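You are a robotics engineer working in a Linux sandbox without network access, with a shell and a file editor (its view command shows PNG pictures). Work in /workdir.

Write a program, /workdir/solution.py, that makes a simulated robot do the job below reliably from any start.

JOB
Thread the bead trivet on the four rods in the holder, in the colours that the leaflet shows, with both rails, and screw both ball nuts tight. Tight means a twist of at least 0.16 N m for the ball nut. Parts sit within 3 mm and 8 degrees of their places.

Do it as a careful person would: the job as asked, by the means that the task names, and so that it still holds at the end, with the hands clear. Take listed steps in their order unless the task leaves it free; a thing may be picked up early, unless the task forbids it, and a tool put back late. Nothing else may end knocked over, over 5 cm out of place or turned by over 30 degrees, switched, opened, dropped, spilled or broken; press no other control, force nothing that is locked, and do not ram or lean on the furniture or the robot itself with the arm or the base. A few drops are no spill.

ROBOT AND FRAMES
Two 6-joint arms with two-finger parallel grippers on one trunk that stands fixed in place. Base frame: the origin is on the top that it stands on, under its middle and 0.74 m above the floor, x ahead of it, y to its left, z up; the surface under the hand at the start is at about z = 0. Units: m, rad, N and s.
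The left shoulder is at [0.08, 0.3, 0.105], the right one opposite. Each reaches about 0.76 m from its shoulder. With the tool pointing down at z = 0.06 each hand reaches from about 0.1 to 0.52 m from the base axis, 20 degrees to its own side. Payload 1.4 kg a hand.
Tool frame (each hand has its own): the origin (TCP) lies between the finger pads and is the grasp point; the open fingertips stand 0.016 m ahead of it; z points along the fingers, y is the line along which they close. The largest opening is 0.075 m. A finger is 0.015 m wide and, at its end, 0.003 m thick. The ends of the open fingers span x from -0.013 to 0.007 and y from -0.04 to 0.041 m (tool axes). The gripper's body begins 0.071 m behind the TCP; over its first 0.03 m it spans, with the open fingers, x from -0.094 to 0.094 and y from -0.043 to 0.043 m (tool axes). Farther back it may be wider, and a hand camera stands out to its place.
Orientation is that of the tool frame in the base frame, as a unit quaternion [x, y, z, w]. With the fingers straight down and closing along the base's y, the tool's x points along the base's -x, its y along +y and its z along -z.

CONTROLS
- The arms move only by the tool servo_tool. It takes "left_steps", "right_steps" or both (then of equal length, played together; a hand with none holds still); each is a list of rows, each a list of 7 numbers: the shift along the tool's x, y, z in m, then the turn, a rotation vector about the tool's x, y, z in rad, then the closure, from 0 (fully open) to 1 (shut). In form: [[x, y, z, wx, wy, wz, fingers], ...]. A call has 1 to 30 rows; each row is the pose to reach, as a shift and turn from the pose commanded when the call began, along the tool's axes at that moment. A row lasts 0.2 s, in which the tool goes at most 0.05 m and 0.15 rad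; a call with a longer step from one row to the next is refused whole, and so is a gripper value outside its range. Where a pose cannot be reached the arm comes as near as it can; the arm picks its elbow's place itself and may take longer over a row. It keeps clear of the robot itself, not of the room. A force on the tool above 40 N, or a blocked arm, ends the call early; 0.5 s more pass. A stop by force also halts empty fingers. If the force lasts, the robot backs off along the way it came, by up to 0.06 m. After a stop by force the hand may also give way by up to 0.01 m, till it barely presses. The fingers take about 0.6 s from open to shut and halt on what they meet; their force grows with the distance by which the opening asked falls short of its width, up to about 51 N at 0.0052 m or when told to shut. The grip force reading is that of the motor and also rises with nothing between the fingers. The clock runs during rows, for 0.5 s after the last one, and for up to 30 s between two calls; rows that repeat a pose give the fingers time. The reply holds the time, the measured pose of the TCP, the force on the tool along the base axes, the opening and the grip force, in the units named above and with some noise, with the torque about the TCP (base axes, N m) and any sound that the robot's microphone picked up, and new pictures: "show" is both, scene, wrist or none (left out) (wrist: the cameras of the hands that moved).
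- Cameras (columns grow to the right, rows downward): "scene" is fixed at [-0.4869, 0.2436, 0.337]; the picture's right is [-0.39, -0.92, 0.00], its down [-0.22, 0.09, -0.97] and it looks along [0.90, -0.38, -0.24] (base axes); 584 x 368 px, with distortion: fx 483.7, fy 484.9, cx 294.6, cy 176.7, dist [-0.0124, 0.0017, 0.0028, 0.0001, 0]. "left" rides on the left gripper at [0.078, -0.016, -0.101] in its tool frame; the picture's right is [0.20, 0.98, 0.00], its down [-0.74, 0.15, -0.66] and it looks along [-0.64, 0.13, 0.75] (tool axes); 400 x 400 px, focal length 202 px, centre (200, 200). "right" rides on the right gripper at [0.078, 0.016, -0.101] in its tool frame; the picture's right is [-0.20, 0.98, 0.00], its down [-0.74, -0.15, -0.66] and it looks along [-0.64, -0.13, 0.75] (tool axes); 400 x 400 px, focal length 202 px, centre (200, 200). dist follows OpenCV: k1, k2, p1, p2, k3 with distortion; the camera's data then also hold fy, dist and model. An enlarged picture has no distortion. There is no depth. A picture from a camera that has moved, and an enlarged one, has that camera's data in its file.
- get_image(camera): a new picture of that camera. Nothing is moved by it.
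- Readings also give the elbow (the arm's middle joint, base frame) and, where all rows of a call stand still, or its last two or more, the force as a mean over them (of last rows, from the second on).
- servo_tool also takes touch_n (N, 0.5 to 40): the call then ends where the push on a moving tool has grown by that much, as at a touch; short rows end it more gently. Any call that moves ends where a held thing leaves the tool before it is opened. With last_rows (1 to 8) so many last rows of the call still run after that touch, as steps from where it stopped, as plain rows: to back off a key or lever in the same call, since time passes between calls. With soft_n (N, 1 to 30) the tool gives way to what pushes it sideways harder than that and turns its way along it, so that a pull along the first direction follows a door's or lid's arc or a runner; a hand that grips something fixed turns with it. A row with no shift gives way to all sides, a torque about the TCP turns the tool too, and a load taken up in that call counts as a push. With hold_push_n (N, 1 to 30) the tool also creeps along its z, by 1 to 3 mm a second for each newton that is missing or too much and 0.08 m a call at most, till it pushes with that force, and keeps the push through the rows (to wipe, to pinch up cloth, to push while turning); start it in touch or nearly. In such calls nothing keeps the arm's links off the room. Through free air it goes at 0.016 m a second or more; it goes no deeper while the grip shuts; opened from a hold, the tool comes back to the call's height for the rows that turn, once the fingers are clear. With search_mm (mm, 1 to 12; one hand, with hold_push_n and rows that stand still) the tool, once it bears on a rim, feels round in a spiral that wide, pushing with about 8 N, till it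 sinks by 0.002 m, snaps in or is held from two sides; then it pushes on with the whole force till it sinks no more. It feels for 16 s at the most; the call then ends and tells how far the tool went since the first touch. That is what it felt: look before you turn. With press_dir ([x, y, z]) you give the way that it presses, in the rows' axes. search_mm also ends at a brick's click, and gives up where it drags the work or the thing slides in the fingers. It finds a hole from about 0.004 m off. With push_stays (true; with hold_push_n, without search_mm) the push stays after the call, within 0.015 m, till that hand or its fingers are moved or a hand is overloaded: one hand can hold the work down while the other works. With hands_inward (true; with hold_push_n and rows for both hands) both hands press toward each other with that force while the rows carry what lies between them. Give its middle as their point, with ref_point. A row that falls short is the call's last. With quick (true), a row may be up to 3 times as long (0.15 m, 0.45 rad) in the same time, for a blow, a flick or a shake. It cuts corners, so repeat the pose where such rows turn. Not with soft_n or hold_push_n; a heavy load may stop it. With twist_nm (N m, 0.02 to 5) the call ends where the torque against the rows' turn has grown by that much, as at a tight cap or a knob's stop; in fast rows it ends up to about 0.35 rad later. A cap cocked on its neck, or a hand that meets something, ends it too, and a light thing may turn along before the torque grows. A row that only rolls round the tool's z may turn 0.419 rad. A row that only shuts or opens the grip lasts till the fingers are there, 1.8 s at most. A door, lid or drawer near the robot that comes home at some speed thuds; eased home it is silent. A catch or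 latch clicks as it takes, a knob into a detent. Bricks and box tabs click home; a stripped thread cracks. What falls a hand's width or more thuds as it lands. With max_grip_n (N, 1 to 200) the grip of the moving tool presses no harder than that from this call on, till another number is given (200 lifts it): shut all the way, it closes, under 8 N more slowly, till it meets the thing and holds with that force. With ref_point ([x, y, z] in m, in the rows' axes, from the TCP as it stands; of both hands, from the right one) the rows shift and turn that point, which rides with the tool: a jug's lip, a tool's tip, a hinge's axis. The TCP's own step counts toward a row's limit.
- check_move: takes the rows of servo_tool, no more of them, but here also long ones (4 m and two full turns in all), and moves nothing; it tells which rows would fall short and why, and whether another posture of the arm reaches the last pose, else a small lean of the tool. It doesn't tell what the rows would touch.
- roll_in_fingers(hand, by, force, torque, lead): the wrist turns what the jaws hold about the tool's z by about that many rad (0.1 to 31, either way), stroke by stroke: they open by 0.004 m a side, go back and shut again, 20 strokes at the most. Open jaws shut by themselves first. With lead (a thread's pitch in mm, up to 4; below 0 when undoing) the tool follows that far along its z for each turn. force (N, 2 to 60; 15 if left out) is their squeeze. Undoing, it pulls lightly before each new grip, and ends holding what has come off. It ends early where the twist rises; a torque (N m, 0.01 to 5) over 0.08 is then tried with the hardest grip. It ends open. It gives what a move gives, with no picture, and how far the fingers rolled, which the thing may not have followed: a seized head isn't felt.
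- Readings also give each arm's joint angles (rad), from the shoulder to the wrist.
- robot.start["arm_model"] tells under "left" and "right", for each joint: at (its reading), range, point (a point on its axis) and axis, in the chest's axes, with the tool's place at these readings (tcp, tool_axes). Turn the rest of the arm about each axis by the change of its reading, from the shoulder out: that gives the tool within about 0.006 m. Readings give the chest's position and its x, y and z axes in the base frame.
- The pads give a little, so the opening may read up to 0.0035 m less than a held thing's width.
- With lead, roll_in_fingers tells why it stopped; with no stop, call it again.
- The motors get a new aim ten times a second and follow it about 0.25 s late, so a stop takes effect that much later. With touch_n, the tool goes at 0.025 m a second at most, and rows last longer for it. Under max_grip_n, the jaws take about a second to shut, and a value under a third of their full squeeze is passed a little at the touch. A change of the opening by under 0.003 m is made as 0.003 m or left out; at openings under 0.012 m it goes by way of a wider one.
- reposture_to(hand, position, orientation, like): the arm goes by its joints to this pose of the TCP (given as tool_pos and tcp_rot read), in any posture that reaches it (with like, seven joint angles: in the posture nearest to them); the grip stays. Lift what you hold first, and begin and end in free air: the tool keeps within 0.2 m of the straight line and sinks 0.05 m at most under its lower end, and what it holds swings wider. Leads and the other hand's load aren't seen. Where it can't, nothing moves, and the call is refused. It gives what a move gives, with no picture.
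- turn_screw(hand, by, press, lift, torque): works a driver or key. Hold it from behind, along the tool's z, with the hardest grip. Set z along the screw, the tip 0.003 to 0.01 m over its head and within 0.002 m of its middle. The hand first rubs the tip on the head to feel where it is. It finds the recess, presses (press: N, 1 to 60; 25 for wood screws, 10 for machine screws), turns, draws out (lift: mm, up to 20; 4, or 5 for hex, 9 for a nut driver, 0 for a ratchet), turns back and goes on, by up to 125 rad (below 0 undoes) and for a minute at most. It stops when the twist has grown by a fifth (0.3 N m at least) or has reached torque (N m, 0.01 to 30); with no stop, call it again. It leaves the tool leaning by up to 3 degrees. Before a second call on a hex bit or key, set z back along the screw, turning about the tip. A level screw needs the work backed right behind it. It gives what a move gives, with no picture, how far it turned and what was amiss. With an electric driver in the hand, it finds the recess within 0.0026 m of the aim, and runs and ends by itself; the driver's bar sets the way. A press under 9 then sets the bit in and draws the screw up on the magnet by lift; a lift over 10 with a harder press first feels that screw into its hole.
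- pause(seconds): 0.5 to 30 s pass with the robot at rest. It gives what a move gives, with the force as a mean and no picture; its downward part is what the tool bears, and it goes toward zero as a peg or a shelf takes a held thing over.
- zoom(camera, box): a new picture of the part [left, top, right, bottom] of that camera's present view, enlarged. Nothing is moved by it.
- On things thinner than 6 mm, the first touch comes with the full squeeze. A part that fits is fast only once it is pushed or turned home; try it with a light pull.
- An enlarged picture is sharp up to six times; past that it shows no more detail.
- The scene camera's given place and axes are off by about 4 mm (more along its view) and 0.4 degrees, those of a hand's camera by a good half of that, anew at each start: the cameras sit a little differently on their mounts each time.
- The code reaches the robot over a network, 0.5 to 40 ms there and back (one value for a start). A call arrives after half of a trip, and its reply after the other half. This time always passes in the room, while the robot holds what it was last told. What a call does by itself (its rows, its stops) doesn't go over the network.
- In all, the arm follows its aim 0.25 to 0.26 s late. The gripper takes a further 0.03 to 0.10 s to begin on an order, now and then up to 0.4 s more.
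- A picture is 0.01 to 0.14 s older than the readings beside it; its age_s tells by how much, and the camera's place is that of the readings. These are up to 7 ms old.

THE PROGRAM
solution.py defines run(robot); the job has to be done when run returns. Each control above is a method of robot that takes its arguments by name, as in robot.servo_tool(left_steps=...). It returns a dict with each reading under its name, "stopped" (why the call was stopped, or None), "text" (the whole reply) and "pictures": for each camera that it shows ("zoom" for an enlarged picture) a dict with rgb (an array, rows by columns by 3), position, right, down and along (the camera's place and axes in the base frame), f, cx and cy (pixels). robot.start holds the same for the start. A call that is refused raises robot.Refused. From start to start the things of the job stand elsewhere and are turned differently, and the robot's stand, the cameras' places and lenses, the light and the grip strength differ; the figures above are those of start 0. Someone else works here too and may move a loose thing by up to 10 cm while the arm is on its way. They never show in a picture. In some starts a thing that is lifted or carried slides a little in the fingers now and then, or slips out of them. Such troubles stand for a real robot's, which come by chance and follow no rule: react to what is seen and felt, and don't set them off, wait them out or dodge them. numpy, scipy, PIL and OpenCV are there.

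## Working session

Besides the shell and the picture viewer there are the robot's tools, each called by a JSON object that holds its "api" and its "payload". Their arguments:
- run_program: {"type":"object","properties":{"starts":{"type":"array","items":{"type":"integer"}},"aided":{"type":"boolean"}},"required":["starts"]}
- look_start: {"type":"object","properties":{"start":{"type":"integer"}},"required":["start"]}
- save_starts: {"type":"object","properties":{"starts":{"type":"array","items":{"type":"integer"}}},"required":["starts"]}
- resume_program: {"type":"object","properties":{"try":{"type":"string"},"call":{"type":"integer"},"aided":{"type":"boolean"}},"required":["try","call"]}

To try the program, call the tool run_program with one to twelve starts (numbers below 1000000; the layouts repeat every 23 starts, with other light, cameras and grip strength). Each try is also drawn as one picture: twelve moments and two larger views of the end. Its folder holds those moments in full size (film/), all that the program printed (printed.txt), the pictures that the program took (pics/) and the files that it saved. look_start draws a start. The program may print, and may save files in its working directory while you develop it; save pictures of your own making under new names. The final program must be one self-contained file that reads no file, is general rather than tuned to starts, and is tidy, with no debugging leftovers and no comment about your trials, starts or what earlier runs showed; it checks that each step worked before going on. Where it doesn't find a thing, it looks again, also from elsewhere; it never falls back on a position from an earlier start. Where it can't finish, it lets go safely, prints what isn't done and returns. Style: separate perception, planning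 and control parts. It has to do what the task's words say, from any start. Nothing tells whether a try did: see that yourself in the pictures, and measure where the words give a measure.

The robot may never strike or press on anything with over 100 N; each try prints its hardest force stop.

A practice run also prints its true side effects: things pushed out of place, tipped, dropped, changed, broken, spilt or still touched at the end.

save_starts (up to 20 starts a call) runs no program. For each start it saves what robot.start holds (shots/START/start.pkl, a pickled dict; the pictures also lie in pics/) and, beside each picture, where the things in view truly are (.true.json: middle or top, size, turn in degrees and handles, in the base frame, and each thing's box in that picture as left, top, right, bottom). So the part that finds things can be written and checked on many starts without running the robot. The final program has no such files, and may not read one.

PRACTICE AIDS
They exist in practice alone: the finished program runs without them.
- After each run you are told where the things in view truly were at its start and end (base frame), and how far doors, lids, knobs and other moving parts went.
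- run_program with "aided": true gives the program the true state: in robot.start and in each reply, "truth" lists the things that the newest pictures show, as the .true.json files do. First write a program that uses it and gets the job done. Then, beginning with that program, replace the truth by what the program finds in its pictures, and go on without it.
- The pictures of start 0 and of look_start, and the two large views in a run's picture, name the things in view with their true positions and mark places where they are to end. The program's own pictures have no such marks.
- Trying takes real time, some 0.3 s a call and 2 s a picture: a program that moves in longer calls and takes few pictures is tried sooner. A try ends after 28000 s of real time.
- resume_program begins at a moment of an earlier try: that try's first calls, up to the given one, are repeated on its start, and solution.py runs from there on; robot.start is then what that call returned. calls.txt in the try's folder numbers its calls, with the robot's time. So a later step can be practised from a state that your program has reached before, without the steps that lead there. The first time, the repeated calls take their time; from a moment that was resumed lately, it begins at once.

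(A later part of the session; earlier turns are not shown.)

```bash
cd /workdir && cat src/40_space.py
```

```text
# ======================================================================================
# Planning
# ======================================================================================

def beaded(start, end, radius, spacing):
    """A capsule as a row of spheres (x, y, z, radius)."""
    count = int(np.linalg.norm(np.subtract(end, start)) / spacing) + 2
    return np.c_[np.linspace(start, end, count), np.full(count, radius)]


def moved(pose, spheres):
    return np.c_[carry(pose, spheres[:, :3]), spheres[:, 3]]


def part_spheres(kind):
    if kind == "rail":
        return np.vstack([beaded([-0.052, y, 0.007], [0.052, y, 0.007], 0.0075, 0.007) for y in (-0.002, 0.002)])
    return np.array([[*middle_of(kind), width_of(kind) / 2]])


def holder_spheres():
    rods = [beaded(tip * [1, 1, 0], tip - [0, 0, 0.002], ROD_RADIUS, 0.003) for tip in ROD_TIPS]
    plate = [beaded([-0.091, y, 0.005], [0.091, y, 0.005], 0.006, 0.007) for y in (-0.029, 0.029)]
    ends = [beaded([x, -0.029, 0.005], [x, 0.029, 0.005], 0.006, 0.007) for x in (-0.091, 0.091)]
    socket = [beaded([-0.064, y, 0.016], [0.064, y, 0.016], 0.009, 0.008) for y in (-0.011, 0.011)]
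    return np.vstack(rods + plate + ends + socket)


def link_spheres(calibration, q):
    """Spheres round an arm's elbow, forearm and wrist motors, for an array of postures."""
    points = calibration.chain.skeleton(q + calibration.values[:6])[0] + calibration.values[12:]
    shoulder, elbow, forearm, wrist = np.moveaxis(points, -2, 0)
    outward = unit(np.cross(np.cross(forearm - wrist, forearm - elbow), forearm - wrist))
    links = [shoulder + t * (elbow - shoulder) for t in (0.5, 0.75, 1.0)]
    links += [elbow + t * (forearm - elbow) for t in (0.25, 0.5, 0.75, 1.0)]
    return np.stack(links + [forearm + 0.04 * outward, wrist + 0.045 * outward], -2), 0.042


@lru_cache
def hand_hulls(opening):
    """Corner points and face planes of the gripper's convex pieces, the camera included."""
    motor = corners([-0.075, -0.031, -0.2], [-0.013, 0.031, -0.095])
    camera = np.vstack([corners([0.07, -0.032, -0.125], [0.102, 0.032, -0.095]),
                        corners([-0.015, -0.025, -0.135], [-0.01, 0.025, -0.1])])
    return [(piece, np.unique(ConvexHull(piece).equations.round(6), axis=0))
            for piece in gripper_pieces(opening) + [motor, camera]]


MAST = np.vstack([[0, 0, 0.025, 0.058], beaded([0, 0, 0.07], [-0.17, 0, 0.47], 0.036, 0.03)])


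class Space:
    """What one arm has to keep clear of."""

    def __init__(self, scene, calibration, other, other_joints, without=()):
        self.calibration = calibration
        leaflet = carry(scene.leaflet, leaflet_corners())
        rims = [beaded(leaflet[a], leaflet[b], 0.004, 0.012)
                for a, b in ((0, 1), (0, 2), (1, 3), (2, 3), (2, 4), (3, 5))]
        parts = [moved(p.pose, part_spheres(p.kind)) for p in scene.loose if p not in without]
        parts += [moved(scene.holder @ p.pose, part_spheres(p.kind)) for p in scene.stack()]
        feet = [beaded(foot, foot + 0.11 * UP, 0.055, 0.03)
                for foot in (c.chain.foot + c.values[12:] for c in (calibration, other))]
        links, radius = link_spheres(other, other_joints)
        hand = carry(other.tool(other_joints), np.vstack([piece for piece, _ in hand_hulls(FULL_OPENING)]))
        self.spheres = np.vstack([moved(scene.holder, holder_spheres()), MAST, *rims, *parts, *feet,
                                  np.c_[links, np.full(len(links), radius)], np.c_[hand, np.full(len(hand), 0.035)]])
        self.easel = ConvexHull(leaflet).equations
        self.back = scene.holder[:3, 1] * np.sign(scene.holder[:3, 1] @ scene.leaflet[:3, 1])
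        self.wall = max([(leaflet @ self.back).max()] + [p.place @ self.back + 0.09 for p in scene.loose])

    def clearance(self, q, opening, load=None, floor=0.0, fingertips=0.0):
        """Least distance to anything, per posture; load holds the spheres of a carried part."""
        q = np.reshape(q, (-1, 6))
        return np.concatenate([self.measure(q[k:k + 200], round(opening, 3), load, floor, fingertips)
                               for k in range(0, len(q), 200)] or [np.zeros(0)])

    def measure(self, q, opening, load, floor, fingertips):
        tool, hulls = self.calibration.tool(q), hand_hulls(opening)
        middles, radius = link_spheres(self.calibration, q)
        radii = np.full(middles.shape[1], radius)
        if load is not None:
            middles, radii = np.hstack([middles, carry(tool, load[:, :3])]), np.r_[radii, load[:, 3]]
        gaps = cdist(middles.reshape(-1, 3), self.spheres[:, :3]) - self.spheres[:, 3]
        least = (gaps.min(1).reshape(len(q), -1) - radii).min(1)

        vertices = np.vstack([piece for piece, _ in hulls])
        points, radii = np.hstack([middles, carry(tool, vertices)]), np.r_[radii, np.zeros(len(vertices))]
        above = points[..., 2] - floor + np.r_[np.zeros(middles.shape[1]), fingertips * (vertices[:, 2] > -0.02)]
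        off_easel = (points @ self.easel[:, :3].T + self.easel[:, 3]).max(-1)
        least = np.minimum(least, (np.minimum.reduce([above, off_easel, self.wall - points @ self.back]) - radii).min(1))

        local = carry(inverse(tool), self.spheres[:, :3])
        for piece, planes in hulls:
            reach = np.linalg.norm(piece - piece.mean(0), axis=1).max() + self.spheres[:, 3] + 0.04
            posture, sphere = np.nonzero(((local - piece.mean(0)) ** 2).sum(-1) < reach ** 2)
            gaps = (local[posture, sphere] @ planes[:, :3].T + planes[:, 3]).max(1) - self.spheres[sphere, 3]
            np.minimum.at(least, posture, gaps)
        return np.minimum(least, 0.04)


JOINT_WEIGHTS = np.array([1.0, 1.0, 0.8, 0.5, 0.5, 0.3])
TUCKED = np.array([0.0, -0.35, 1.75, 1.15, np.pi / 2, 0.0])


def between(start, goal, step):
    count = int(np.ceil(np.abs((goal - start) * JOINT_WEIGHTS).max() / step)) + 1
    return np.linspace(start, goal, max(count, 2))


def find_route(space, start, goal, opening, load=None):
    """Postures through which the arm gets from start to goal with room to spare, or None."""
    def room(q):
        return space.clearance(q, opening, load, floor=0.02)

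    ends = np.array([start, goal])
    end_room, end_places = room(ends), space.calibration.tool(ends)[:, :3, 3]

    def free(q):
        away = cdist(space.calibration.tool(q)[:, :3, 3], end_places)
        return room(q) >= np.minimum((end_room - 0.002 + 0.15 * away).min(1), 0.024)

    if free(between(start, goal, 0.02)).all():
        return [goal]
    random, chain = np.random.default_rng(0), space.calibration.chain
    for count in (120, 400):
        nodes = start + np.clip(random.uniform(-0.4, 1.4, (count, 1)), 0, 1) * (goal - start)
        pull = random.uniform(0, 1, (count, 1)) ** 1.5 * random.uniform(0.3, 1.3, (count, 6)) * [0, 1, 1, 1, 1, 0.5]
        nodes += pull * (TUCKED - nodes) + random.normal(0, 0.2, (count, 6)) * random.uniform(0, 1, (count, 1))
        nodes = nodes[chain.slack(nodes) > 0.04]
        nodes = np.vstack([ends, nodes[free(nodes)]])
        lengths = cdist(nodes * JOINT_WEIGHTS, nodes * JOINT_WEIGHTS) + 0.08
        lengths[0, 1] = lengths[1, 0] = 0.0
        passed = set()
        for _ in range(4 * count):
            before = dijkstra(lengths, indices=0, return_predecessors=True)[1]
            if before[1] < 0:
                break
            path = [1]
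            while path[0]:
                path.insert(0, before[path[0]])
            for a, b in zip(path, path[1:]):
                if (a, b) not in passed and not free(between(nodes[a], nodes[b], 0.02)).all():
                    lengths[a, b] = lengths[b, a] = 0.0
                    break
                passed.add((a, b))
            else:
                return list(nodes[path[1:]])
    return None
```

```bash
cd /workdir && cat src/00_head.py src/10_geometry.py src/15_shapes.py src/17_scene.py src/20_view.py
```

```text
"""Threads a bead trivet on the four rods of its holder and screws both ball nuts tight."""

import itertools
from contextlib import suppress
from dataclasses import dataclass, field
from functools import cached_property, lru_cache, partial

import cv2
import numpy as np
from scipy import ndimage
from scipy.optimize import least_squares
from scipy.sparse.csgraph import dijkstra
from scipy.spatial import ConvexHull, cKDTree
from scipy.spatial.distance import cdist
from scipy.spatial.transform import Rotation


# ======================================================================================
# Geometry and kinematics
# ======================================================================================

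UP = np.array([0.0, 0.0, 1.0])


def unit(v):
    v = np.asarray(v, float)
    return v / np.maximum(np.linalg.norm(v, axis=-1, keepdims=True), 1e-12)


def rot(vector):
    return Rotation.from_rotvec(vector).as_matrix()


def rotvec(matrix):
    return Rotation.from_matrix(matrix).as_rotvec()


def about(axis, angle):
    """Rotation matrices about base axis 0, 1 or 2, for one angle or an array of them."""
    angle = np.asarray(angle, float)
    out = np.zeros(angle.shape + (3, 3))
    i, j = (axis + 1) % 3, (axis + 2) % 3
    out[..., axis, axis] = 1.0
    out[..., i, i] = out[..., j, j] = np.cos(angle)
    out[..., j, i] = np.sin(angle)
    out[..., i, j] = -np.sin(angle)
    return out


def frame(rotation=None, origin=(0.0, 0.0, 0.0)):
    """Homogeneous transforms from rotations and origins (either may be an array of them)."""
    rotation = np.eye(3) if rotation is None else np.asarray(rotation)
    origin = np.asarray(origin, float)
    out = np.zeros(np.broadcast_shapes(rotation.shape[:-2], origin.shape[:-1]) + (4, 4))
    out[..., :3, :3] = rotation
    out[..., :3, 3] = origin
    out[..., 3, 3] = 1.0
    return out


def level_frame(x, y, yaw, z=0.0):
    return frame(about(2, yaw), np.stack(np.broadcast_arrays(x, y, z), -1))


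def inverse(pose):
    back = np.swapaxes(pose[..., :3, :3], -1, -2)
    return frame(back, -np.einsum("...ij,...j->...i", back, pose[..., :3, 3]))


def carry(pose, points):
    """Points given in a frame, expressed in that frame's parent."""
    points = np.asarray(points, float)
    if pose.ndim == 2:
        return points @ pose[:3, :3].T + pose[:3, 3]
    return points @ np.swapaxes(pose[..., :3, :3], -1, -2) + pose[..., None, :3, 3]


def shifted(pose, offset):
    return frame(pose[..., :3, :3], pose[..., :3, 3] + offset)


def nudged(pose, twist):
    """The pose turned and shifted a little along its own axes."""
    return pose @ frame(rot(twist[:3]), twist[3:])


def gap_between(pose, goal, point=(0.0, 0.0, 0.0)):
    """The shift of a point and the turn, both in the parent's axes, that lead from a pose to a goal."""
    return np.r_[carry(goal, point) - carry(pose, point), rotvec(goal[:3, :3] @ pose[:3, :3].T)]


def heading(vector):
    return np.arctan2(vector[..., 1], vector[..., 0])


def wrap(angle, period=2 * np.pi):
    return (angle + period / 2) % period - period / 2


def angle_between(a, b):
    return np.arccos(np.clip(np.sum(unit(a) * unit(b), -1), -1.0, 1.0))


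def hand_axes(yaw, tilt, lean=0.0):
    """Tool axes for fingers that point down, tilted toward the heading yaw and leaned sideways."""
    return about(2, yaw) @ about(1, -np.asarray(tilt)) @ about(0, lean) @ np.diag([-1.0, 1.0, -1.0])


class Chain:
    """Closed-form kinematics of one arm: a yaw joint, three pitch joints, a swing and a roll."""

    JOINTS = [0, 1, 3, 4, 5, 6]
    SQUARE = np.array([0.0, 0.0, np.pi / 2, np.pi / 2, np.pi / 2, 0.0])

    def __init__(self, model, chest):
        turns = self.SQUARE - np.array(model["at"])[self.JOINTS]
        moved, points, axes = np.eye(4), [], []
        for joint, turn in zip(self.JOINTS, turns):
            point, axis = np.array(model["point"][joint]) + chest, unit(model["axis"][joint])
            points.append(carry(moved, point))
            axes.append(moved[:3, :3] @ axis)
            moved = moved @ frame(rot(axis * turn), point - rot(axis * turn) @ point)
        flat = np.array([1.0, 0.0, 1.0])
        wrist = np.array([points[5][0], points[0][1], points[4][2]])
        self.limits = np.array(model["range"])[self.JOINTS]
        self.signs = np.sign([axes[0][2], axes[1][1], axes[2][1], axes[3][1], axes[4][0], axes[5][2]])
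        self.foot = points[0] * [1.0, 1.0, 0.0]
        self.links = [(b - a) * flat for a, b in zip([self.foot] + points[1:4], points[1:4] + [wrist])]
        self.tool = frame(hand_axes(0.0, 0.0), (carry(moved, np.array(model["tcp"]) + chest) - wrist) * flat)

    def skeleton(self, q):
        """Shoulder, elbow, forearm end and wrist, and the pose of the tool."""
        a = (np.asarray(q) - self.SQUARE) * self.signs
        axes = about(2, a[..., 0])
        points = [self.foot + axes @ self.links[0]]
        for k in (1, 2, 3):
            axes = axes @ about(1, a[..., k])
            points.append(points[-1] + axes @ self.links[k])
        axes = axes @ about(0, a[..., 4]) @ about(2, a[..., 5])
        return np.stack(points, -2), frame(axes, points[-1]) @ self.tool

    def forward(self, q):
        return self.skeleton(q)[1]

    def solve(self, pose):
        """Joint angles for tool poses, elbow up; NaN where the arm is too short."""
        wrist = pose @ inverse(self.tool)
        reach = wrist[..., :3, 3] - self.foot
        yaw = heading(reach)
        axes = about(2, -yaw) @ wrist[..., :3, :3]
        pitch = np.arctan2(axes[..., 0, 2], axes[..., 2, 2])
        swing = -np.arcsin(np.clip(axes[..., 1, 2], -1.0, 1.0))
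        roll = np.arctan2(axes[..., 1, 0], axes[..., 1, 1])
        shoulder, upper, fore, drop = (link[0] + 1j * link[2] for link in self.links)
        span = np.hypot(reach[..., 0], reach[..., 1]) + 1j * reach[..., 2]
        span = span - shoulder - drop * np.exp(-1j * pitch)
        cosine = (abs(span) ** 2 + abs(upper) ** 2 - abs(fore) ** 2) / (2 * abs(span) * abs(upper))
        spread = np.where(np.abs(cosine) < 1, np.arccos(np.clip(cosine, -1.0, 1.0)), np.nan)
        first = np.angle(upper) - np.angle(span) - spread
        with np.errstate(invalid="ignore"):
            second = wrap(np.angle(fore) - np.angle(span - upper * np.exp(-1j * first)) - first)
        a = np.stack([yaw, first, second, pitch - first - second, swing, roll], -1)
        return self.SQUARE + a * self.signs

    def slack(self, q):
        """Distance of the tightest joint from its limit; negative where the pose is out of reach."""
        room = np.minimum(q - self.limits[:, 0], self.limits[:, 1] - q)
        return np.nan_to_num(room.min(-1), nan=-1.0)

    def jacobian(self, q, point=(0.0, 0.0, 0.0)):
        """Shift of a point of the tool (rows 0-2) and turn of the tool (rows 3-5) per joint."""
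        step = 1e-5
        here, there = self.forward(q), self.forward(q + step * np.eye(6))
        shift = carry(there, [point])[:, 0] - carry(here, point)
        return np.hstack([shift, rotvec(there[:, :3, :3] @ here[:3, :3].T)]).T / step

    def fuse(self, q, pose):
        """The joint angles that agree best with both the joints' and the tool's readings."""
        error = gap_between(self.forward(q), pose)
        weights = np.repeat([8.0, 1.0], 3)
        design = np.vstack([self.jacobian(q) * weights[:, None], np.eye(6)])
        return q + np.linalg.lstsq(design, np.r_[error * weights, np.zeros(6)], rcond=None)[0]


# ======================================================================================
# Shapes of the parts and of the gripper
# ======================================================================================

COLOURS = ("pink", "purple", "teal", "cream")
BEAD_RADIUS, BEAD_HEIGHT, BEAD_STRETCH = 0.0125, 0.022, 1.023
NUT_RADIUS, NUT_DEPTH, NUT_STRETCH = 0.013, 0.0112, 1.052
THREAD_LEAD = 0.001
RAIL = np.array([0.1178, 0.018, 0.014])
TRAY_HEIGHT = 0.004
PLATE = np.array([0.1893, 0.0695, 0.0094])
PLATE_FOOT, SCREW, SCREW_RADIUS = 0.002, np.array([0.0838, 0.0, 0.0119]), 0.004
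SOCKET = np.array([0.143, 0.043, 0.024])
ROD_RADIUS, TIP_RADIUS, RAIL_HOLE, PITCH = 0.003, 0.0019, 0.0036, 0.02655
ROD_TIPS = np.c_[(np.arange(4) - 1.5) * PITCH, np.zeros(4), [0.1476, 0.1381, 0.1381, 0.1476]]
SHEET, SHEET_SLOPE, SHEET_STAND = (0.420, 0.297), np.radians(60), 0.2
FULL_OPENING, FINGERTIP = 0.075, np.array([0.0061, 0.0017, 0.0149])


def corners(low, high):
    return np.array(np.meshgrid(*zip(low, high), indexing="ij")).reshape(3, -1).T


def ring(count):
    angles = np.arange(count) * 2 * np.pi / count
    return np.stack([np.cos(angles), np.sin(angles)], -1)


def finger(sign, opening):
    """Corners of one finger in the tool frame."""
    sections = [(0.016, -0.007, 0.003), (-0.013, -0.024, 0.007), (-0.060, -0.064, 0.025)]
    return np.array([[x, sign * (opening / 2 + y), z]
                     for z, back, thickness in sections for x in (back, 0.007) for y in (0.0, thickness)])


def gripper_pieces(opening):
    """Convex pieces of the gripper in the tool frame: both fingers and the palm."""
    half = max(0.043, opening / 2 + 0.027)
    return [finger(-1, opening), finger(1, opening),
            corners([-0.094, -half, -0.095], [0.007, half, -0.061])]


def on_sheet(across, up):
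    """Points of the leaflet's sheet, measured from its lower left corner, in the leaflet's frame."""
    across, up = np.broadcast_arrays(across, up)
    return np.stack([across - SHEET[0] / 2, up * np.cos(SHEET_SLOPE), up * np.sin(SHEET_SLOPE)], -1)


def leaflet_corners():
    sheet = on_sheet([0, SHEET[0], 0, SHEET[0]], [0, 0, SHEET[1], SHEET[1]])
    return np.vstack([sheet, sheet[:2] + [0, SHEET_STAND, 0]])


def box_corners(size, floor=0.0):
    return corners([-size[0] / 2, -size[1] / 2, floor], [size[0] / 2, size[1] / 2, floor + size[2]])


# ---------------------------------------------------------------- what stands on the table

@dataclass(eq=False)
class Part:
    """A bead, nut or rail; its frame lies in the middle of its underside."""
    kind: str
    pose: np.ndarray

    @property
    def place(self):
        return self.pose[:3, 3]

    @property
    def middle(self):
        return carry(self.pose, middle_of(self.kind))

    @property
    def upright(self):
        return self.pose[2, 2] > 0.8


def middle_of(kind):
    return np.array([0, 0, {"rail": RAIL[2] / 2, "nut": NUT_DEPTH}.get(kind, BEAD_HEIGHT / 2)])


def height_of(kind):
    return {"rail": RAIL[2], "nut": NUT_DEPTH + NUT_RADIUS * NUT_STRETCH}.get(kind, BEAD_HEIGHT)


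def width_of(kind):
    return {"rail": RAIL[1], "nut": 2 * NUT_RADIUS}.get(kind, 2 * BEAD_RADIUS)


def stretch_of(kind):
    return NUT_STRETCH if kind == "nut" else BEAD_STRETCH


@dataclass
class Scene:
    holder: np.ndarray
    leaflet: np.ndarray
    loose: list
    bare: np.ndarray = None
    threaded: list = field(default_factory=list)
    dropped: set = field(default_factory=set)

    def tops(self):
        """Height of the stack on each rod."""
        return np.array([SOCKET[2] + sum(height_of(kind) for kind, rods in self.threaded if rod in rods)
                         for rod in range(4)])

    def stack(self):
        """The threaded parts in the holder's frame."""
        tops, parts = np.full(4, SOCKET[2]), []
        for kind, rods in self.threaded:
            parts.append(Part(kind, frame(None, [ROD_TIPS[rods, 0].mean(), 0, tops[rods].max()])))
            tops[rods] += height_of(kind)
        return parts


# ======================================================================================
# Perception
# ======================================================================================

class Calibration:
    """Where an arm's tool and camera truly are, given what its joints read.

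    The values are an offset for each joint, a twist of the tool and a shift of the arm's foot."""

    SPREAD = np.r_[0.02, 0.015, 0.02, np.full(3, 0.05), np.full(3, 0.006), np.full(3, 0.001), 0.008, 0.005, 0.003]

    def __init__(self, chain, mount):
        self.chain, self.nominal_mount, self.mount = chain, mount, mount
        self.values = np.zeros(len(self.SPREAD))

    def tool(self, q, values=None):
        v = self.values if values is None else values
        return shifted(nudged(self.chain.forward(q + v[:6]), v[6:12]), v[12:])

    def camera(self, q, values=None):
        return self.tool(q, values) @ self.mount

    def joints(self, pose):
        """The joint readings at which the tool truly has this pose."""
        v = self.values
        return self.chain.solve(shifted(pose, -v[12:]) @ inverse(nudged(np.eye(4), v[6:12]))) - v[:6]


def camera_pose(picture):
    axes = np.column_stack([picture["right"], picture["down"], picture["along"]])
    return frame(Rotation.from_matrix(axes).as_matrix(), picture["position"])


def tint(rgb):
    """Two numbers that tell a colour whatever its shade: red over green and blue over green."""
    return np.log((rgb[..., [0, 2]] + 0.04) / (rgb[..., 1:2] + 0.04))


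class View:
    """One picture of a hand camera, with the pose from which it was taken."""

    def __init__(self, picture, calibration, opening):
        self.calibration = calibration
        self.focal, self.middle = picture["f"], np.array([picture["cx"], picture["cy"]])
        self.joints = calibration.chain.solve(camera_pose(picture) @ inverse(calibration.nominal_mount))
        self.pose, self.opening = calibration.camera(self.joints), opening
        self.rgb = picture["rgb"].astype(np.float32) / 255
        self.lab = cv2.cvtColor(self.rgb, cv2.COLOR_RGB2Lab) * np.float32([0.5, 1, 1])
        self.size = np.array(self.rgb.shape[1::-1])
        self.clear = np.ones(self.rgb.shape[:2], np.uint8)
        for piece in gripper_pieces(opening):
            self.cover(self.clear, carry(inverse(calibration.mount), piece), 0.012)

    @cached_property
    def surfaces(self):
        """How much each pixel looks like wood, like the table and like paper."""
        red, blue = np.moveaxis(tint(cv2.GaussianBlur(self.rgb, (0, 0), 0.7)), -1, 0)
        wood = np.clip((red - 0.3 * blue - 0.13) / 0.1, 0, 1) * (blue < 0.08)
        green = np.clip((-0.5 * (red + blue) - 0.03) / 0.04, 0, 1) * np.clip((0.1 - red) / 0.06, 0, 1)
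        paper = (1 - wood) * (1 - green) * np.clip((self.rgb[..., 1] - 0.25) / 0.15, 0, 1)
        return np.dstack([wood, green * (1 - wood), paper]).astype(np.float32)

    def hide(self, points):
        """Takes what a convex body of the base frame covers out of the usable picture."""
        self.cover(self.clear, carry(inverse(self.pose), points))

    def cover(self, mask, points, margin=0.0):
        """Blanks the outline of a convex body, given in the camera's frame, in a mask."""
        points = points[points[:, 2] > 0.005]
        if len(points) > 2:
            hull = cv2.convexHull(np.round(self.pixels(points) - 0.5).astype(np.int32))
            cv2.fillConvexPoly(mask, hull, 0)
            if margin:
                cv2.polylines(mask, [hull], True, 0, int(2 * margin * self.focal) + 1)

    def rays(self, pixels):
        flat = (np.asarray(pixels) - self.middle) / self.focal
        return unit(np.concatenate([flat, np.ones(flat.shape[:-1] + (1,))], -1))

    def pixels(self, points):
        """Where points of the camera's frame appear."""
        return points[..., :2] / np.maximum(points[..., 2:], 1e-4) * self.focal + self.middle

    def project(self, points):
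        """Where points of the base frame appear."""
        return self.pixels(carry(inverse(self.pose), points))

    def ground(self, rays, height):
        """Where rays meet a level plane, and how far away."""
        rays = rays @ self.pose[:3, :3].T
        distance = (height - self.pose[2, 3]) / np.minimum(rays[..., 2], -1e-3)
        return self.pose[:3, 3] + rays * distance[..., None], distance

    def sample(self, image, pixels, border=cv2.BORDER_REPLICATE):
        flat = (pixels.reshape(-1, 2) - 0.5).astype(np.float32)
        padded = np.resize(flat, (len(flat) // 1024 + 1, 1024, 2))
        values = cv2.remap(image, padded, None, cv2.INTER_LINEAR, borderMode=border)
        return values.reshape((-1,) + image.shape[2:])[:len(flat)].reshape(pixels.shape[:-1] + image.shape[2:])

    def shows(self, pixels):
        return self.sample(self.clear, pixels, cv2.BORDER_CONSTANT) > 0

    def grid(self, step):
        return np.stack(np.meshgrid(*(np.arange(step / 2, n, step) for n in self.size)), -1)


def crest(profiles, middle, reach):
    """Offset from the middle and height of each profile's highest point within reach of it."""
    window = profiles[:, middle - reach:middle + reach + 1]
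    peak = np.clip(window.argmax(1), 1, 2 * reach - 1)
    before, top, after = (window[np.arange(len(window)), peak + k] for k in (-1, 0, 1))
    fine = np.clip((after - before) / np.maximum(2 * (2 * top - before - after), 1e-9), -1, 1)
    return peak - reach + fine, top
```

```bash
cd /workdir && cat src/22_balls.py src/24_calibrate.py src/26_patterns.py src/27_axes.py src/27_leaflet.py
```

```text
# ---------------------------------------------------------------- beads and ball nuts

BEARINGS, SIZES = 64, np.linspace(0.4, 1.6, 97)
LOOKS = [("pink", [0.88, 0.3, -0.35], [0.11, 0.09, 0.12]), ("purple", [0.35, 0.6, -0.47], [0.09, 0.12, 0.12]),
         ("teal", [-0.75, 0.0, -0.25], [0.16, 0.06, 0.12]), ("nut", [0.33, -0.28, -0.42], [0.08, 0.07, 0.07]),
         ("cream", [0.07, -0.22, -0.06], [0.05, 0.07, 0.06]), ("cream", [0.13, -0.31, -0.22], [0.04, 0.045, 0.06]),
         ("", [0.3, -0.52, -0.17], [0.06, 0.08, 0.08])]


@dataclass(eq=False)
class Ball:
    """The round outline of a bead or nut in one view."""
    view: View
    ray: np.ndarray
    angle: float
    support: float
    kind: str

    @property
    def radius(self):
        return NUT_RADIUS if self.kind == "nut" else BEAD_RADIUS

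    @property
    def height(self):
        return NUT_DEPTH if self.kind == "nut" else TRAY_HEIGHT + BEAD_HEIGHT / 2

    @property
    def local(self):
        """The middle in the camera's frame, as the outline's size gives it."""
        return self.ray * self.radius / np.sin(self.angle)

    @property
    def place(self):
        """The middle in the base frame, if the ball lies on the table or on a tray."""
        return self.view.ground(self.ray, self.height)[0]

    @property
    def distance(self):
        return self.view.ground(self.ray, self.height)[1]

    @property
    def excess(self):
        """How much larger the outline is than that of such a ball lying there, as a share."""
        return np.sin(self.angle) * self.distance / self.radius - 1


def cone(ray, angles, count):
    """Directions round rays: an axis of `count` bearings, then one for the angles."""
    first = unit(np.cross(ray, [0.0, 1.0, 0.0]))
    across = ring(count) @ np.stack([first, np.cross(ray, first)], -2)
    angles = np.asarray(angles)[..., None, :, None]
    return np.cos(angles) * ray[..., None, None, :] + np.sin(angles) * across[..., None, :], across


def outline_edges(view, ray, angle):
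    """Edge strength round a guessed outline by bearing and size, and how far each bearing counts."""
    directions, across = cone(ray, angle * SIZES, BEARINGS)
    pixels = view.pixels(directions)
    colours = view.sample(view.lab, pixels)
    blur, modes = (0.6, max(1.2, 40 / (view.focal * angle)), 0), ("wrap", "nearest", "nearest")
    radial, around = (np.linalg.norm(ndimage.gaussian_filter(colours, blur, order, mode=modes), axis=2)
                      for order in ((0, 1, 0), (1, 0, 0)))
    radial, around = radial / (SIZES[1] - SIZES[0]), around * BEARINGS / (2 * np.pi)
    lit = np.clip(1.2 + 2.5 * across @ view.pose[2, :3], 0.1, 1.0)
    return radial, around, lit, view.shows(pixels[:, len(SIZES) // 2]), across


def fit_outline(view, ray, angle, reach=0.36, growth=0.2):
    """Fits a ball's outline near a guessed one; its lit upper side counts most."""
    design, bearings = np.c_[ring(BEARINGS), np.ones(BEARINGS)], np.arange(BEARINGS)
    for spread in ((reach, growth), (0.09, 0.06), None, None):
        radial, around, lit, seen, across = outline_edges(view, ray, angle)
        if (lit * seen).sum() < 12:
            return None
        if spread:
            shifts, sizes = np.linspace(-1, 1, 15) * spread[0], 1 + np.linspace(-1, 1, 11) * spread[1]
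            tries = np.array(np.meshgrid(shifts, shifts, sizes)).reshape(3, -1).T
            votes = np.sqrt(np.maximum(radial - 1.5 * around, 0)) * (lit * seen)[:, None]
            cells = np.clip(np.round((tries @ design.T - SIZES[0]) / (SIZES[1] - SIZES[0])), 0, len(SIZES) - 1)
            answer = tries[votes[bearings, cells.astype(int)].sum(1).argmax()]
        else:
            offsets, strength = crest(radial, len(SIZES) // 2, 8)
            sizes = 1 + offsets * (SIZES[1] - SIZES[0])
            trust = lit * seen * np.minimum(strength / np.percentile(strength[seen], 70), 1.0)
            answer = np.array([0.0, 0.0, 1.0])
            for scale in (0.04, 0.03, 0.02, 0.02):
                weights = trust / (1 + ((sizes - design @ answer) / scale) ** 2)
                answer = np.linalg.lstsq(design * weights[:, None], sizes * weights, rcond=None)[0]
        ray = unit(ray + angle * (answer[0] * across[0] + answer[1] * across[BEARINGS // 4]))
        angle = angle * np.clip(answer[2], 0.7, 1.3)
    fitting = np.abs(sizes - design @ answer) < 0.025 + 0.25 / (angle * view.focal)
    fitting &= around[:, len(SIZES) // 2] < 0.3 * strength
    support = (fitting * lit * seen).sum() / max((lit * seen).sum(), 0.7 * lit.sum())
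    return Ball(view, ray, angle, support, name_colour(ball_colour(view, ray, angle)))


def name_colour(rgb, dimness=1.0):
    """The kind of part that has this colour, or "" if none has; with dimness, its brightness counts less."""
    look = np.r_[tint(rgb), 0.3 * np.log(rgb[1] + 0.04)]
    gap, kind = min((np.linalg.norm((look - usual) / spread / [1, 1, dimness]), kind) for kind, usual, spread in LOOKS)
    return kind if gap < 4.5 else ""


def ball_colour(view, ray, angle):
    pixels = view.pixels(cone(ray, angle * np.array([0.35, 0.55, 0.75]), 16)[0]).reshape(-1, 2)
    seen = view.shows(pixels)
    return np.median(view.sample(view.rgb, pixels[seen] if seen.sum() > 8 else pixels), 0)


def find_balls(view, scales=(0.85, 1.0, 1.18)):
    """Outlines of everything in the view that looks like a ball of a bead's size on the table."""
    step = max(2, int(view.focal / 130))
    grid = view.grid(step)
    rays = view.rays(grid)
    distance = view.ground(rays, BEAD_RADIUS)[1]
    likely = (distance < 0.75) & view.shows(grid)
    smooth = cv2.GaussianBlur(view.lab, (0, 0), 0.4 * step)
    scores = np.zeros((len(scales),) + likely.shape)
    for score, scale in zip(scores, scales):
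        angles = (scale * BEAD_RADIUS / distance[likely])[:, None] * [0.65, 1.35]
        colours = view.sample(smooth, view.pixels(cone(rays[likely], angles, 12)[0]))
        inside = np.median(colours[:, :, 0], 1, keepdims=True)
        contrast = np.sort(np.linalg.norm(colours[:, :, 1] - inside, axis=2), 1)
        mottle = np.sort(np.linalg.norm(colours[:, :, 0] - inside, axis=2), 1)
        score[likely] = contrast[:, 1:5].mean(1) - mottle[:, 6:9].mean(1)
    best = scores.max(0)
    peaks = np.argwhere((best == ndimage.maximum_filter(best, 7)) & (best > 2.0))
    balls = []
    for row, column in sorted(map(tuple, peaks), key=lambda at: -best[at])[:40]:
        angle = scales[scores[:, row, column].argmax()] * BEAD_RADIUS / distance[row, column]
        ray = rays[row, column]
        if name_colour(ball_colour(view, ray, angle)) and all(angle_between(ray, b.ray) > angle for b in balls):
            ball = fit_outline(view, ray, angle)
            if ball and ball.kind and ball.support > 0.62:
                balls.append(ball)
    return balls


# ---------------------------------------------------------------- self-calibration on fingertips and beads

def find_mount(views):
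    """Where the camera sits on the hand, from the tips of the fingers: all that stays dark in every view."""
    view, nominal = views[0], views[0].calibration.nominal_mount
    brightest = np.sort([v.lab[..., 0] for v in views], 0)[-2]
    steps = np.arange(-10, 10, 0.125)
    tips, rays = np.array([FINGERTIP * [1, sign, 1] + [0, sign * view.opening / 2, 0] for sign in (-1, 1)]), []
    for tip in tips:
        end, root = view.pixels(carry(inverse(nominal), [tip, tip - [0.005, 0, 0.01]]))
        ahead = unit(end - root)
        grid = end + steps[:, None, None] * ahead + steps[:, None] * ahead[::-1] * [1, -1]
        patch = view.sample(brightest, grid)
        dark = patch < (np.percentile(patch, 3) + np.percentile(patch, 70)) / 2
        length = np.argmin(np.r_[dark.sum(1) > 8, False])
        if not 16 < length < len(steps):
            return nominal
        rays.append(nominal[:3, :3] @ view.rays(grid[length - 12:length][dark[length - 12:length]].mean(0)))
    across = np.eye(3) - np.einsum("ni,nj->nij", rays, rays)
    place = np.linalg.solve(across.sum(0), np.einsum("nij,nj->i", across, tips))
    return frame(nominal[:3, :3], place) if np.linalg.norm(place - nominal[:3, 3]) < 0.012 else nominal


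def group(balls, gap):
    """Sorts sightings into one list for each ball, the nearest sighting first."""
    groups = []
    for ball in sorted(balls, key=lambda b: b.distance):
        fitting = [g for g in groups if g[0].kind == ball.kind and all(b.view is not ball.view for b in g)]
        gaps = [np.linalg.norm(g[0].place - ball.place) for g in fitting]
        if gaps and min(gaps) < gap:
            fitting[int(np.argmin(gaps))].append(ball)
        else:
            groups.append([ball])
    return groups


def rough_turn(calibration, beads):
    """The offsets of the wrist joints under which sightings from different postures coincide best."""
    views = list({id(b.view): b.view for b in beads}.values())
    joints, view_of = np.array([v.joints for v in views]), [views.index(b.view) for b in beads]
    rays = np.array([b.ray for b in beads])
    ranges = np.array([np.linalg.norm(b.local) for b in beads])
    kinds = np.array([b.kind for b in beads])
    apart = cdist(joints[view_of], joints[view_of]) > 0.1
    first, second = np.nonzero(np.triu(apart & (kinds[:, None] == kinds)))
    steps = np.radians(np.arange(-7.5, 7.6, 1.25))
    turns = np.array(np.meshgrid(steps, steps, steps)).reshape(3, -1).T
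    cameras = (calibration.chain.forward(joints + np.c_[0 * turns, turns][:, None]) @ calibration.mount)[:, view_of]
    origins, directions = cameras[..., :3, 3], (cameras[..., :3, :3] @ rays[:, :, None])[..., 0]
    distances = (beads[0].height - origins[..., 2]) / np.minimum(directions[..., 2], -1e-3)
    places = origins + directions * distances[..., None]
    sized = 1 / (1 + ((distances / ranges - 1) / 0.06) ** 2)
    gaps = np.linalg.norm(places[:, first] - places[:, second], axis=2) / (ranges[first] + ranges[second])
    score = (np.exp(-0.5 * (gaps / 0.015) ** 2) * sized[:, first] * sized[:, second]).sum(1) + sized.sum(1)
    return turns[score.argmax()]


def adjust(calibrations, tracks):
    """Refines the calibrations together with the places of the beads; returns the misfit in rad."""
    sightings = [(ball, k) for k, track in enumerate(tracks) for ball in track]
    views = list({id(ball.view): ball.view for ball, _ in sightings}.values())
    view_of = np.array([views.index(ball.view) for ball, _ in sightings])
    track_of = np.array([k for _, k in sightings])
    rays, angles = np.array([b.ray for b, _ in sightings]), np.array([b.angle for b, _ in sightings])
    places, joints = np.array([track[0].place for track in tracks]), np.array([v.joints for v in views])
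    owner = np.array([calibrations.index(v.calibration) for v in views])
    count = len(calibrations) * len(Calibration.SPREAD)

    def misfit(x):
        values = x[:count].reshape(len(calibrations), -1) * Calibration.SPREAD
        cameras = np.array([c.camera(joints, v) for c, v in zip(calibrations, values)])
        cameras = cameras[owner, np.arange(len(views))][view_of]
        beads = places + np.c_[x[count:].reshape(-1, 2) * 0.01, np.zeros(len(places))]
        local = np.einsum("nji,nj->ni", cameras[:, :3, :3], beads[track_of] - cameras[:, :3, 3])
        size = np.sin(angles) * np.linalg.norm(local, axis=1) / BEAD_RADIUS - 1
        errors = np.r_[(unit(local) - rays).ravel() / 0.003, (size + 0.03) / 0.05]
        return np.r_[errors / (1 + errors ** 2 / 4) ** 0.25, x[:count]]

    start = np.r_[np.ravel([c.values / c.SPREAD for c in calibrations]), np.zeros(2 * len(tracks))]
    answer = least_squares(misfit, start, max_nfev=12)
    for calibration, values in zip(calibrations, answer.x[:count].reshape(len(calibrations), -1)):
        calibration.values = values * calibration.SPREAD
    return 0.003 * np.median(np.linalg.norm(answer.fun[:rays.size].reshape(-1, 3), axis=1))


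def common_shift(first, second):
    """The shift that lays most beads of the second list on beads of their colour in the first."""
    shifts = np.array([a.place - b.place for a in first for b in second if a.kind == b.kind] + [np.zeros(3)])
    shifts = shifts[np.linalg.norm(shifts, axis=1) < 0.06]
    votes = np.exp(-0.5 * (np.linalg.norm(shifts[:, None] - shifts, axis=2) / 0.01) ** 2)
    best = votes[votes.sum(1).argmax()]
    return best @ shifts / best.sum()


def calibrate(calibrations, balls):
    """Finds how both arms err from beads seen in several postures; returns the misfit in rad."""
    def tracks(sightings, gap, least=2):
        for ball in sightings:
            ball.view.pose = ball.view.calibration.camera(ball.view.joints)
        usable = [b for b in sightings if abs(b.excess) < 0.15 and b.distance < 0.65]
        return [track for track in group(usable, gap) if len(track) >= least]

    beads, maps = [b for b in balls if b.kind in COLOURS], []
    for calibration in calibrations:
        own = [b for b in beads if b.view.calibration is calibration]
        if len(own) < 8:
            return np.inf
        calibration.values = np.r_[np.zeros(3), rough_turn(calibration, own), np.zeros(9)]
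        found = tracks(own, 0.022)
        if len(found) < 3:
            return np.inf
        adjust([calibration], found)
        maps.append([track[0] for track in tracks(own, 0.022, 1)])
    shift = common_shift(*maps)
    calibrations[0].values[12:] -= shift / 2
    calibrations[1].values[12:] += shift / 2
    adjust(calibrations, tracks(beads, 0.022))
    return adjust(calibrations, tracks(beads, 0.018))


# ---------------------------------------------------------------- finding holder, rails and leaflet

WOOD, TABLE, PAPER = range(3)


@dataclass
class Pattern:
    """What a standing thing looks like: groups of probes, each with the surface it should show.

    A probe is one point or several, of which one has to show that surface."""
    groups: list
    anchor: np.ndarray
    period: float

    def match(self, view, poses, stride=1):
        score, placed = 1.0, inverse(view.pose) @ poses
        for surface, probes in self.groups:
            probes = probes[::stride]
            pixels = view.pixels(carry(placed, probes.reshape(-1, 3))).reshape(len(poses), len(probes), -1, 2)
            seen = view.shows(pixels).all(2)
            shown = view.sample(np.ascontiguousarray(view.surfaces[..., surface]), pixels).max(2)
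            score = score * (shown * seen).sum(1) / np.maximum(seen.sum(1), 0.85 * len(probes))
        return score

    def search(self, view, count=3, reach=0.85):
        """The best standing places in one view, as (score, pose)."""
        grid = view.grid(2)
        grid = grid[(view.sample(view.surfaces, grid)[..., WOOD] > 0.7) & view.shows(grid)]
        places, distance = view.ground(view.rays(grid), self.anchor[2])
        places = np.unique(np.round(places[distance < reach, :2] / 0.008), axis=0) * 0.008
        yaws = np.arange(0, self.period, np.radians(10))
        tries = np.c_[np.repeat(places, len(yaws), 0), np.tile(yaws, len(places))]
        if not len(tries):
            return []
        tries = tries[np.argsort(-self.match(view, self.poses(tries), 3))[:400]]
        scores, found = self.match(view, self.poses(tries)), []
        while len(found) < count and scores.max() > 0.15:
            best = tries[scores.argmax()]
            scores[np.linalg.norm(tries[:, :2] - best[:2], axis=1) < 0.05] = 0
            for step in (1.0, 0.5, 0.25):
                near = best + step * np.array([0.005, 0.005, 0.05]) * (np.indices((5, 5, 5)).reshape(3, -1).T - 2)
                weights = self.match(view, self.poses(near))
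                best = np.average(near, 0, np.exp((weights - weights.max()) / 0.02))
            found.append((self.match(view, self.poses(best[None]))[0], self.poses(best)))
        return found

    def poses(self, tries):
        return level_frame(*np.moveaxis(tries, -1, 0)) @ frame(None, -self.anchor * [1, 1, 0])


def block_pattern(size, top, inset):
    """A wooden block on the table."""
    length, width = size[0] / 2, size[1] / 2
    along = np.linspace(-1, 1, 12)

    def round_it(x, y):
        return np.stack([np.stack(np.broadcast_arrays(x, y, z), -1) for z in (-0.004, top + 0.004)], 1)

    inside = np.stack([along * (length - 0.006), (width - inset) * (-1) ** np.arange(12), 0 * along + size[2] * 0.6], -1)
    sides = [round_it(along * length, sign * (width + 0.007)) for sign in (-1, 1)]
    ends = round_it(np.repeat([-1, 1], 3) * (length + 0.011), np.tile([0, -0.7, 0.7], 2) * width)
    return Pattern([(WOOD, inside[:, None]), (TABLE, sides[0]), (TABLE, sides[1]), (TABLE, ends)],
                   np.array([0, 0, size[2] * 0.6]), np.pi)


def leaflet_pattern():
    """The sheet's lower half: two drawings on white paper, with the table before it."""
    across = np.linspace(0.012, SHEET[0] - 0.012, 15)
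    drawn = on_sheet(np.linspace(0.235, 0.39, 9), 0.044)
    blank = np.vstack([on_sheet(across, 0.012), on_sheet([0.19, 0.205, 0.06, 0.03], 0.044),
                       on_sheet([0.32, 0.35, 0.38], 0.075)])
    before = on_sheet(across, 0.0) - [0, 0.012, 0]
    return Pattern([(WOOD, drawn[:, None]), (PAPER, blank[:, None]), (TABLE, before[:, None])],
                   drawn.mean(0), 2 * np.pi)


RAIL_PATTERN = block_pattern(RAIL, RAIL[2], RAIL[1] / 2 - 0.003)
HOLDER_PATTERN = block_pattern(PLATE, PLATE[2] + 0.004, 0.008)
LEAFLET_PATTERN = leaflet_pattern()


def find_standing(pattern, views):
    """Places where the views show the pattern, as (weight of evidence, pose), the surest first."""
    found = [(score, np.linalg.norm(pose[:3, 3] - view.pose[:3, 3]), pose)
             for view in views for score, pose in pattern.search(view) if score > 0.5]
    places = []
    for score, distance, pose in sorted(found, key=lambda f: f[1] / f[0] ** 2):
        same = [place for place in places if np.linalg.norm(place[1][:3, 3] - pose[:3, 3]) < 0.045]
        if same:
            same[0][0] += score ** 6
        else:
            places.append([score ** 6, pose])
    return sorted(map(tuple, places), key=lambda place: -place[0])


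# ---------------------------------------------------------------- which way a ball's hole points

def spread_directions(count):
    height, turn = 1 - (2 * np.arange(count) + 1) / count, np.arange(count) * np.pi * (3 - np.sqrt(5))
    return np.c_[np.sqrt(1 - height ** 2)[:, None] * np.c_[np.cos(turn), np.sin(turn)], height]


DIRECTIONS = spread_directions(5000)


def outline_votes(view, kind, middle):
    """For each direction of the hole, how well the ball's drawn-out shape and flat ends fit its outline."""
    radius, stretch = width_of(kind) / 2, stretch_of(kind)
    heights = np.linspace(-middle_of(kind)[2], height_of(kind) - middle_of(kind)[2], 80)
    widths = np.sqrt(np.maximum(radius ** 2 - (heights / stretch) ** 2, 0.0))
    slopes = np.linspace(-1, 1, 201)
    bulges = (np.outer(np.sqrt(1 - slopes ** 2), widths) + np.outer(slopes, heights)).max(1) - radius
    local = carry(inverse(view.pose), middle)
    ray, distance = unit(local), np.linalg.norm(local)
    steps = np.arange(-75, 76) * 0.00004
    directions, across = cone(ray, np.arcsin((radius + steps) / distance), BEARINGS)
    pixels = view.pixels(directions)
    colours = ndimage.gaussian_filter(view.sample(view.lab, pixels), (0.3, 3.0, 0), order=(0, 1, 0), mode="nearest")
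    seen = view.shows(pixels[:, len(steps) // 2])
    found = crest(np.linalg.norm(colours, axis=2), len(steps) // 2, 68)[0][seen] * 0.00004
    normals = (across - ray * radius / distance)[seen] @ view.pose[:3, :3].T
    errors = found - np.interp(DIRECTIONS @ normals.T, slopes, bulges)
    design, weights = np.c_[ring(BEARINGS), np.ones(BEARINGS)][seen], np.ones_like(errors)
    for scale in (0.0006, 0.0003, 0.00015, 0.00015):
        normal = np.einsum("nb,bi,bj->nij", weights, design, design) + 0.01 * np.eye(3)
        left = errors - np.linalg.solve(normal, ((weights * errors) @ design)[..., None])[..., 0] @ design.T
        weights = 1 / (1 + (left / scale) ** 2)
    return weights.sum(1) / BEARINGS


def mouth_votes(view, kind, middle):
    """For each direction of the hole, how much darker than its rim the picture is where its mouth would be."""
    sight = unit(view.pose[:3, 3] - middle)
    facing = DIRECTIONS @ sight
    ends = -DIRECTIONS if kind == "nut" else DIRECTIONS * np.sign(facing)[:, None]
    shade = np.log(cv2.GaussianBlur(view.rgb.max(2), (0, 0), 1.0) + 0.03)
    first = unit(np.cross(ends, sight + 1e-4))
    spokes = ring(16) @ np.stack([first, np.cross(ends, first)], -2)
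    inside, rim = (view.sample(shade, view.project(middle + depth * ends[:, None] + radius * spokes))
                   for radius, depth in ((0.0027, 0.0102), (0.0045, 0.0105)))
    contrast = np.sort(np.tanh((rim - inside) / 0.25), 1)[:, :12].mean(1)
    return (contrast - 0.3) * np.clip((ends @ sight - 0.15) / 0.2, 0, 1)


def hole_axis(view, kind, pose):
    """The direction from a ball's underside to its top; in doubt, one near that of the given pose."""
    middle = carry(pose, middle_of(kind))
    votes = outline_votes(view, kind, middle) + mouth_votes(view, kind, middle)
    votes += 0.12 * np.clip((DIRECTIONS @ pose[:3, 2] - 0.5) / 0.3, 0, 1)
    near = DIRECTIONS @ DIRECTIONS[votes.argmax()] > 0.98
    return unit(np.exp((votes[near] - votes.max()) / 0.03) @ DIRECTIONS[near])


def tipped(kind, pose, axis):
    """A ball's pose, turned about its middle till its hole points along the axis."""
    turn = rot(unit(np.cross(pose[:3, 2], axis)) * angle_between(pose[:3, 2], axis))
    return frame(turn @ pose[:3, :3], carry(pose, middle_of(kind))) @ frame(None, -middle_of(kind))


# ---------------------------------------------------------------- reading the leaflet

DRAWING = np.array([0.11, 0.0465])
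DRAWN_ROWS, DRAWN_RAILS, DRAWN_NUTS = (-0.0179, -0.0079, 0.0079, 0.0174), (-0.027, -0.0011, 0.0246), 0.0349
INKS = {"pink": [0.9, 0.3], "purple": [0.25, 0.5], "teal": [-0.62, 0.04], "cream": [0.08, -0.26]}


def drawn(columns, heights):
    """Points of the drawing of the finished trivet, which is seen a little from the side."""
    column, height = (np.ravel(a) for a in np.meshgrid(columns, heights))
    return np.c_[column * 0.0122, height - column * 0.0016]


def read_drawing(view, leaflet):
    """How well the view shows the finished trivet, and how unlike each colour each of its beads is."""
    step, steps = 0.001, np.arange(-80, 81)
    pixels = view.project(carry(leaflet, on_sheet(DRAWING[0] + step * steps[:, None], DRAWING[1] + step * steps)))
    picture, seen = cv2.GaussianBlur(view.sample(view.rgb, pixels), (0, 0), 1.0), view.shows(pixels)
    if seen.mean() < 0.4:
        return 0.0, None
    picture = picture / np.percentile(picture[seen], 75, axis=0)
    unlike = np.linalg.norm(tint(picture)[:, :, None] - np.array(list(INKS.values())), axis=3)
    red, blue = np.moveaxis(tint(picture), -1, 0)
    paper = np.clip((picture.min(2) - 0.6) / 0.2, 0, 1)
    wood = np.clip((red - 0.12) / 0.1, 0, 1) * np.clip(-blue / 0.08, 0, 1) * (picture[..., 1] < 0.55)
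    ink = np.exp(-0.5 * (unlike.min(2) / 0.2) ** 2) * (1 - paper) * (1 - wood)
    columns = np.arange(4) - 1.5
    beads = drawn(columns, DRAWN_ROWS)
    probes = [(ink, beads), (wood, drawn(columns, DRAWN_RAILS)), (wood, drawn([-1.5, 1.5], DRAWN_NUTS)),
              (paper, np.vstack([drawn([-2.6, 2.7], DRAWN_ROWS), drawn([-0.4, 0.4], DRAWN_NUTS)]))]
    best = 0.0, None
    for scale, turn in itertools.product((0.94, 1.0, 1.06), (-0.06, 0.0, 0.06)):
        def cells(points):
            return np.round(points @ [[scale, turn], [-turn, scale]] / step).astype(int) + 45

        score = np.prod([np.mean([(image * seen)[i:i + 71, j:j + 71] for i, j in cells(points)], 0)
                         for image, points in probes], 0)
        score = ndimage.uniform_filter(score, 3)
        if score.max() > best[0]:
            best = score.max(), unlike[tuple((cells(beads) + np.unravel_index(score.argmax(), score.shape)).T)]
    return best


def bead_colours(readings):
    """The colours of the sixteen beads, bottom row first, or None while the readings leave a doubt."""
    clear = [(score ** 4, unlike) for score, unlike in readings if score > 0.4]
    if not clear:
        return None
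    unlike = sum(weight * unlike for weight, unlike in clear) / sum(weight for weight, _ in clear)
    choice, ranked = unlike.argmin(1), np.sort(unlike, 1)
    if (np.bincount(choice, minlength=4) != 4).any() or (ranked[:, 1] - ranked[:, 0]).min() < 0.1:
        return None
    return [list(INKS)[k] for k in choice]
```

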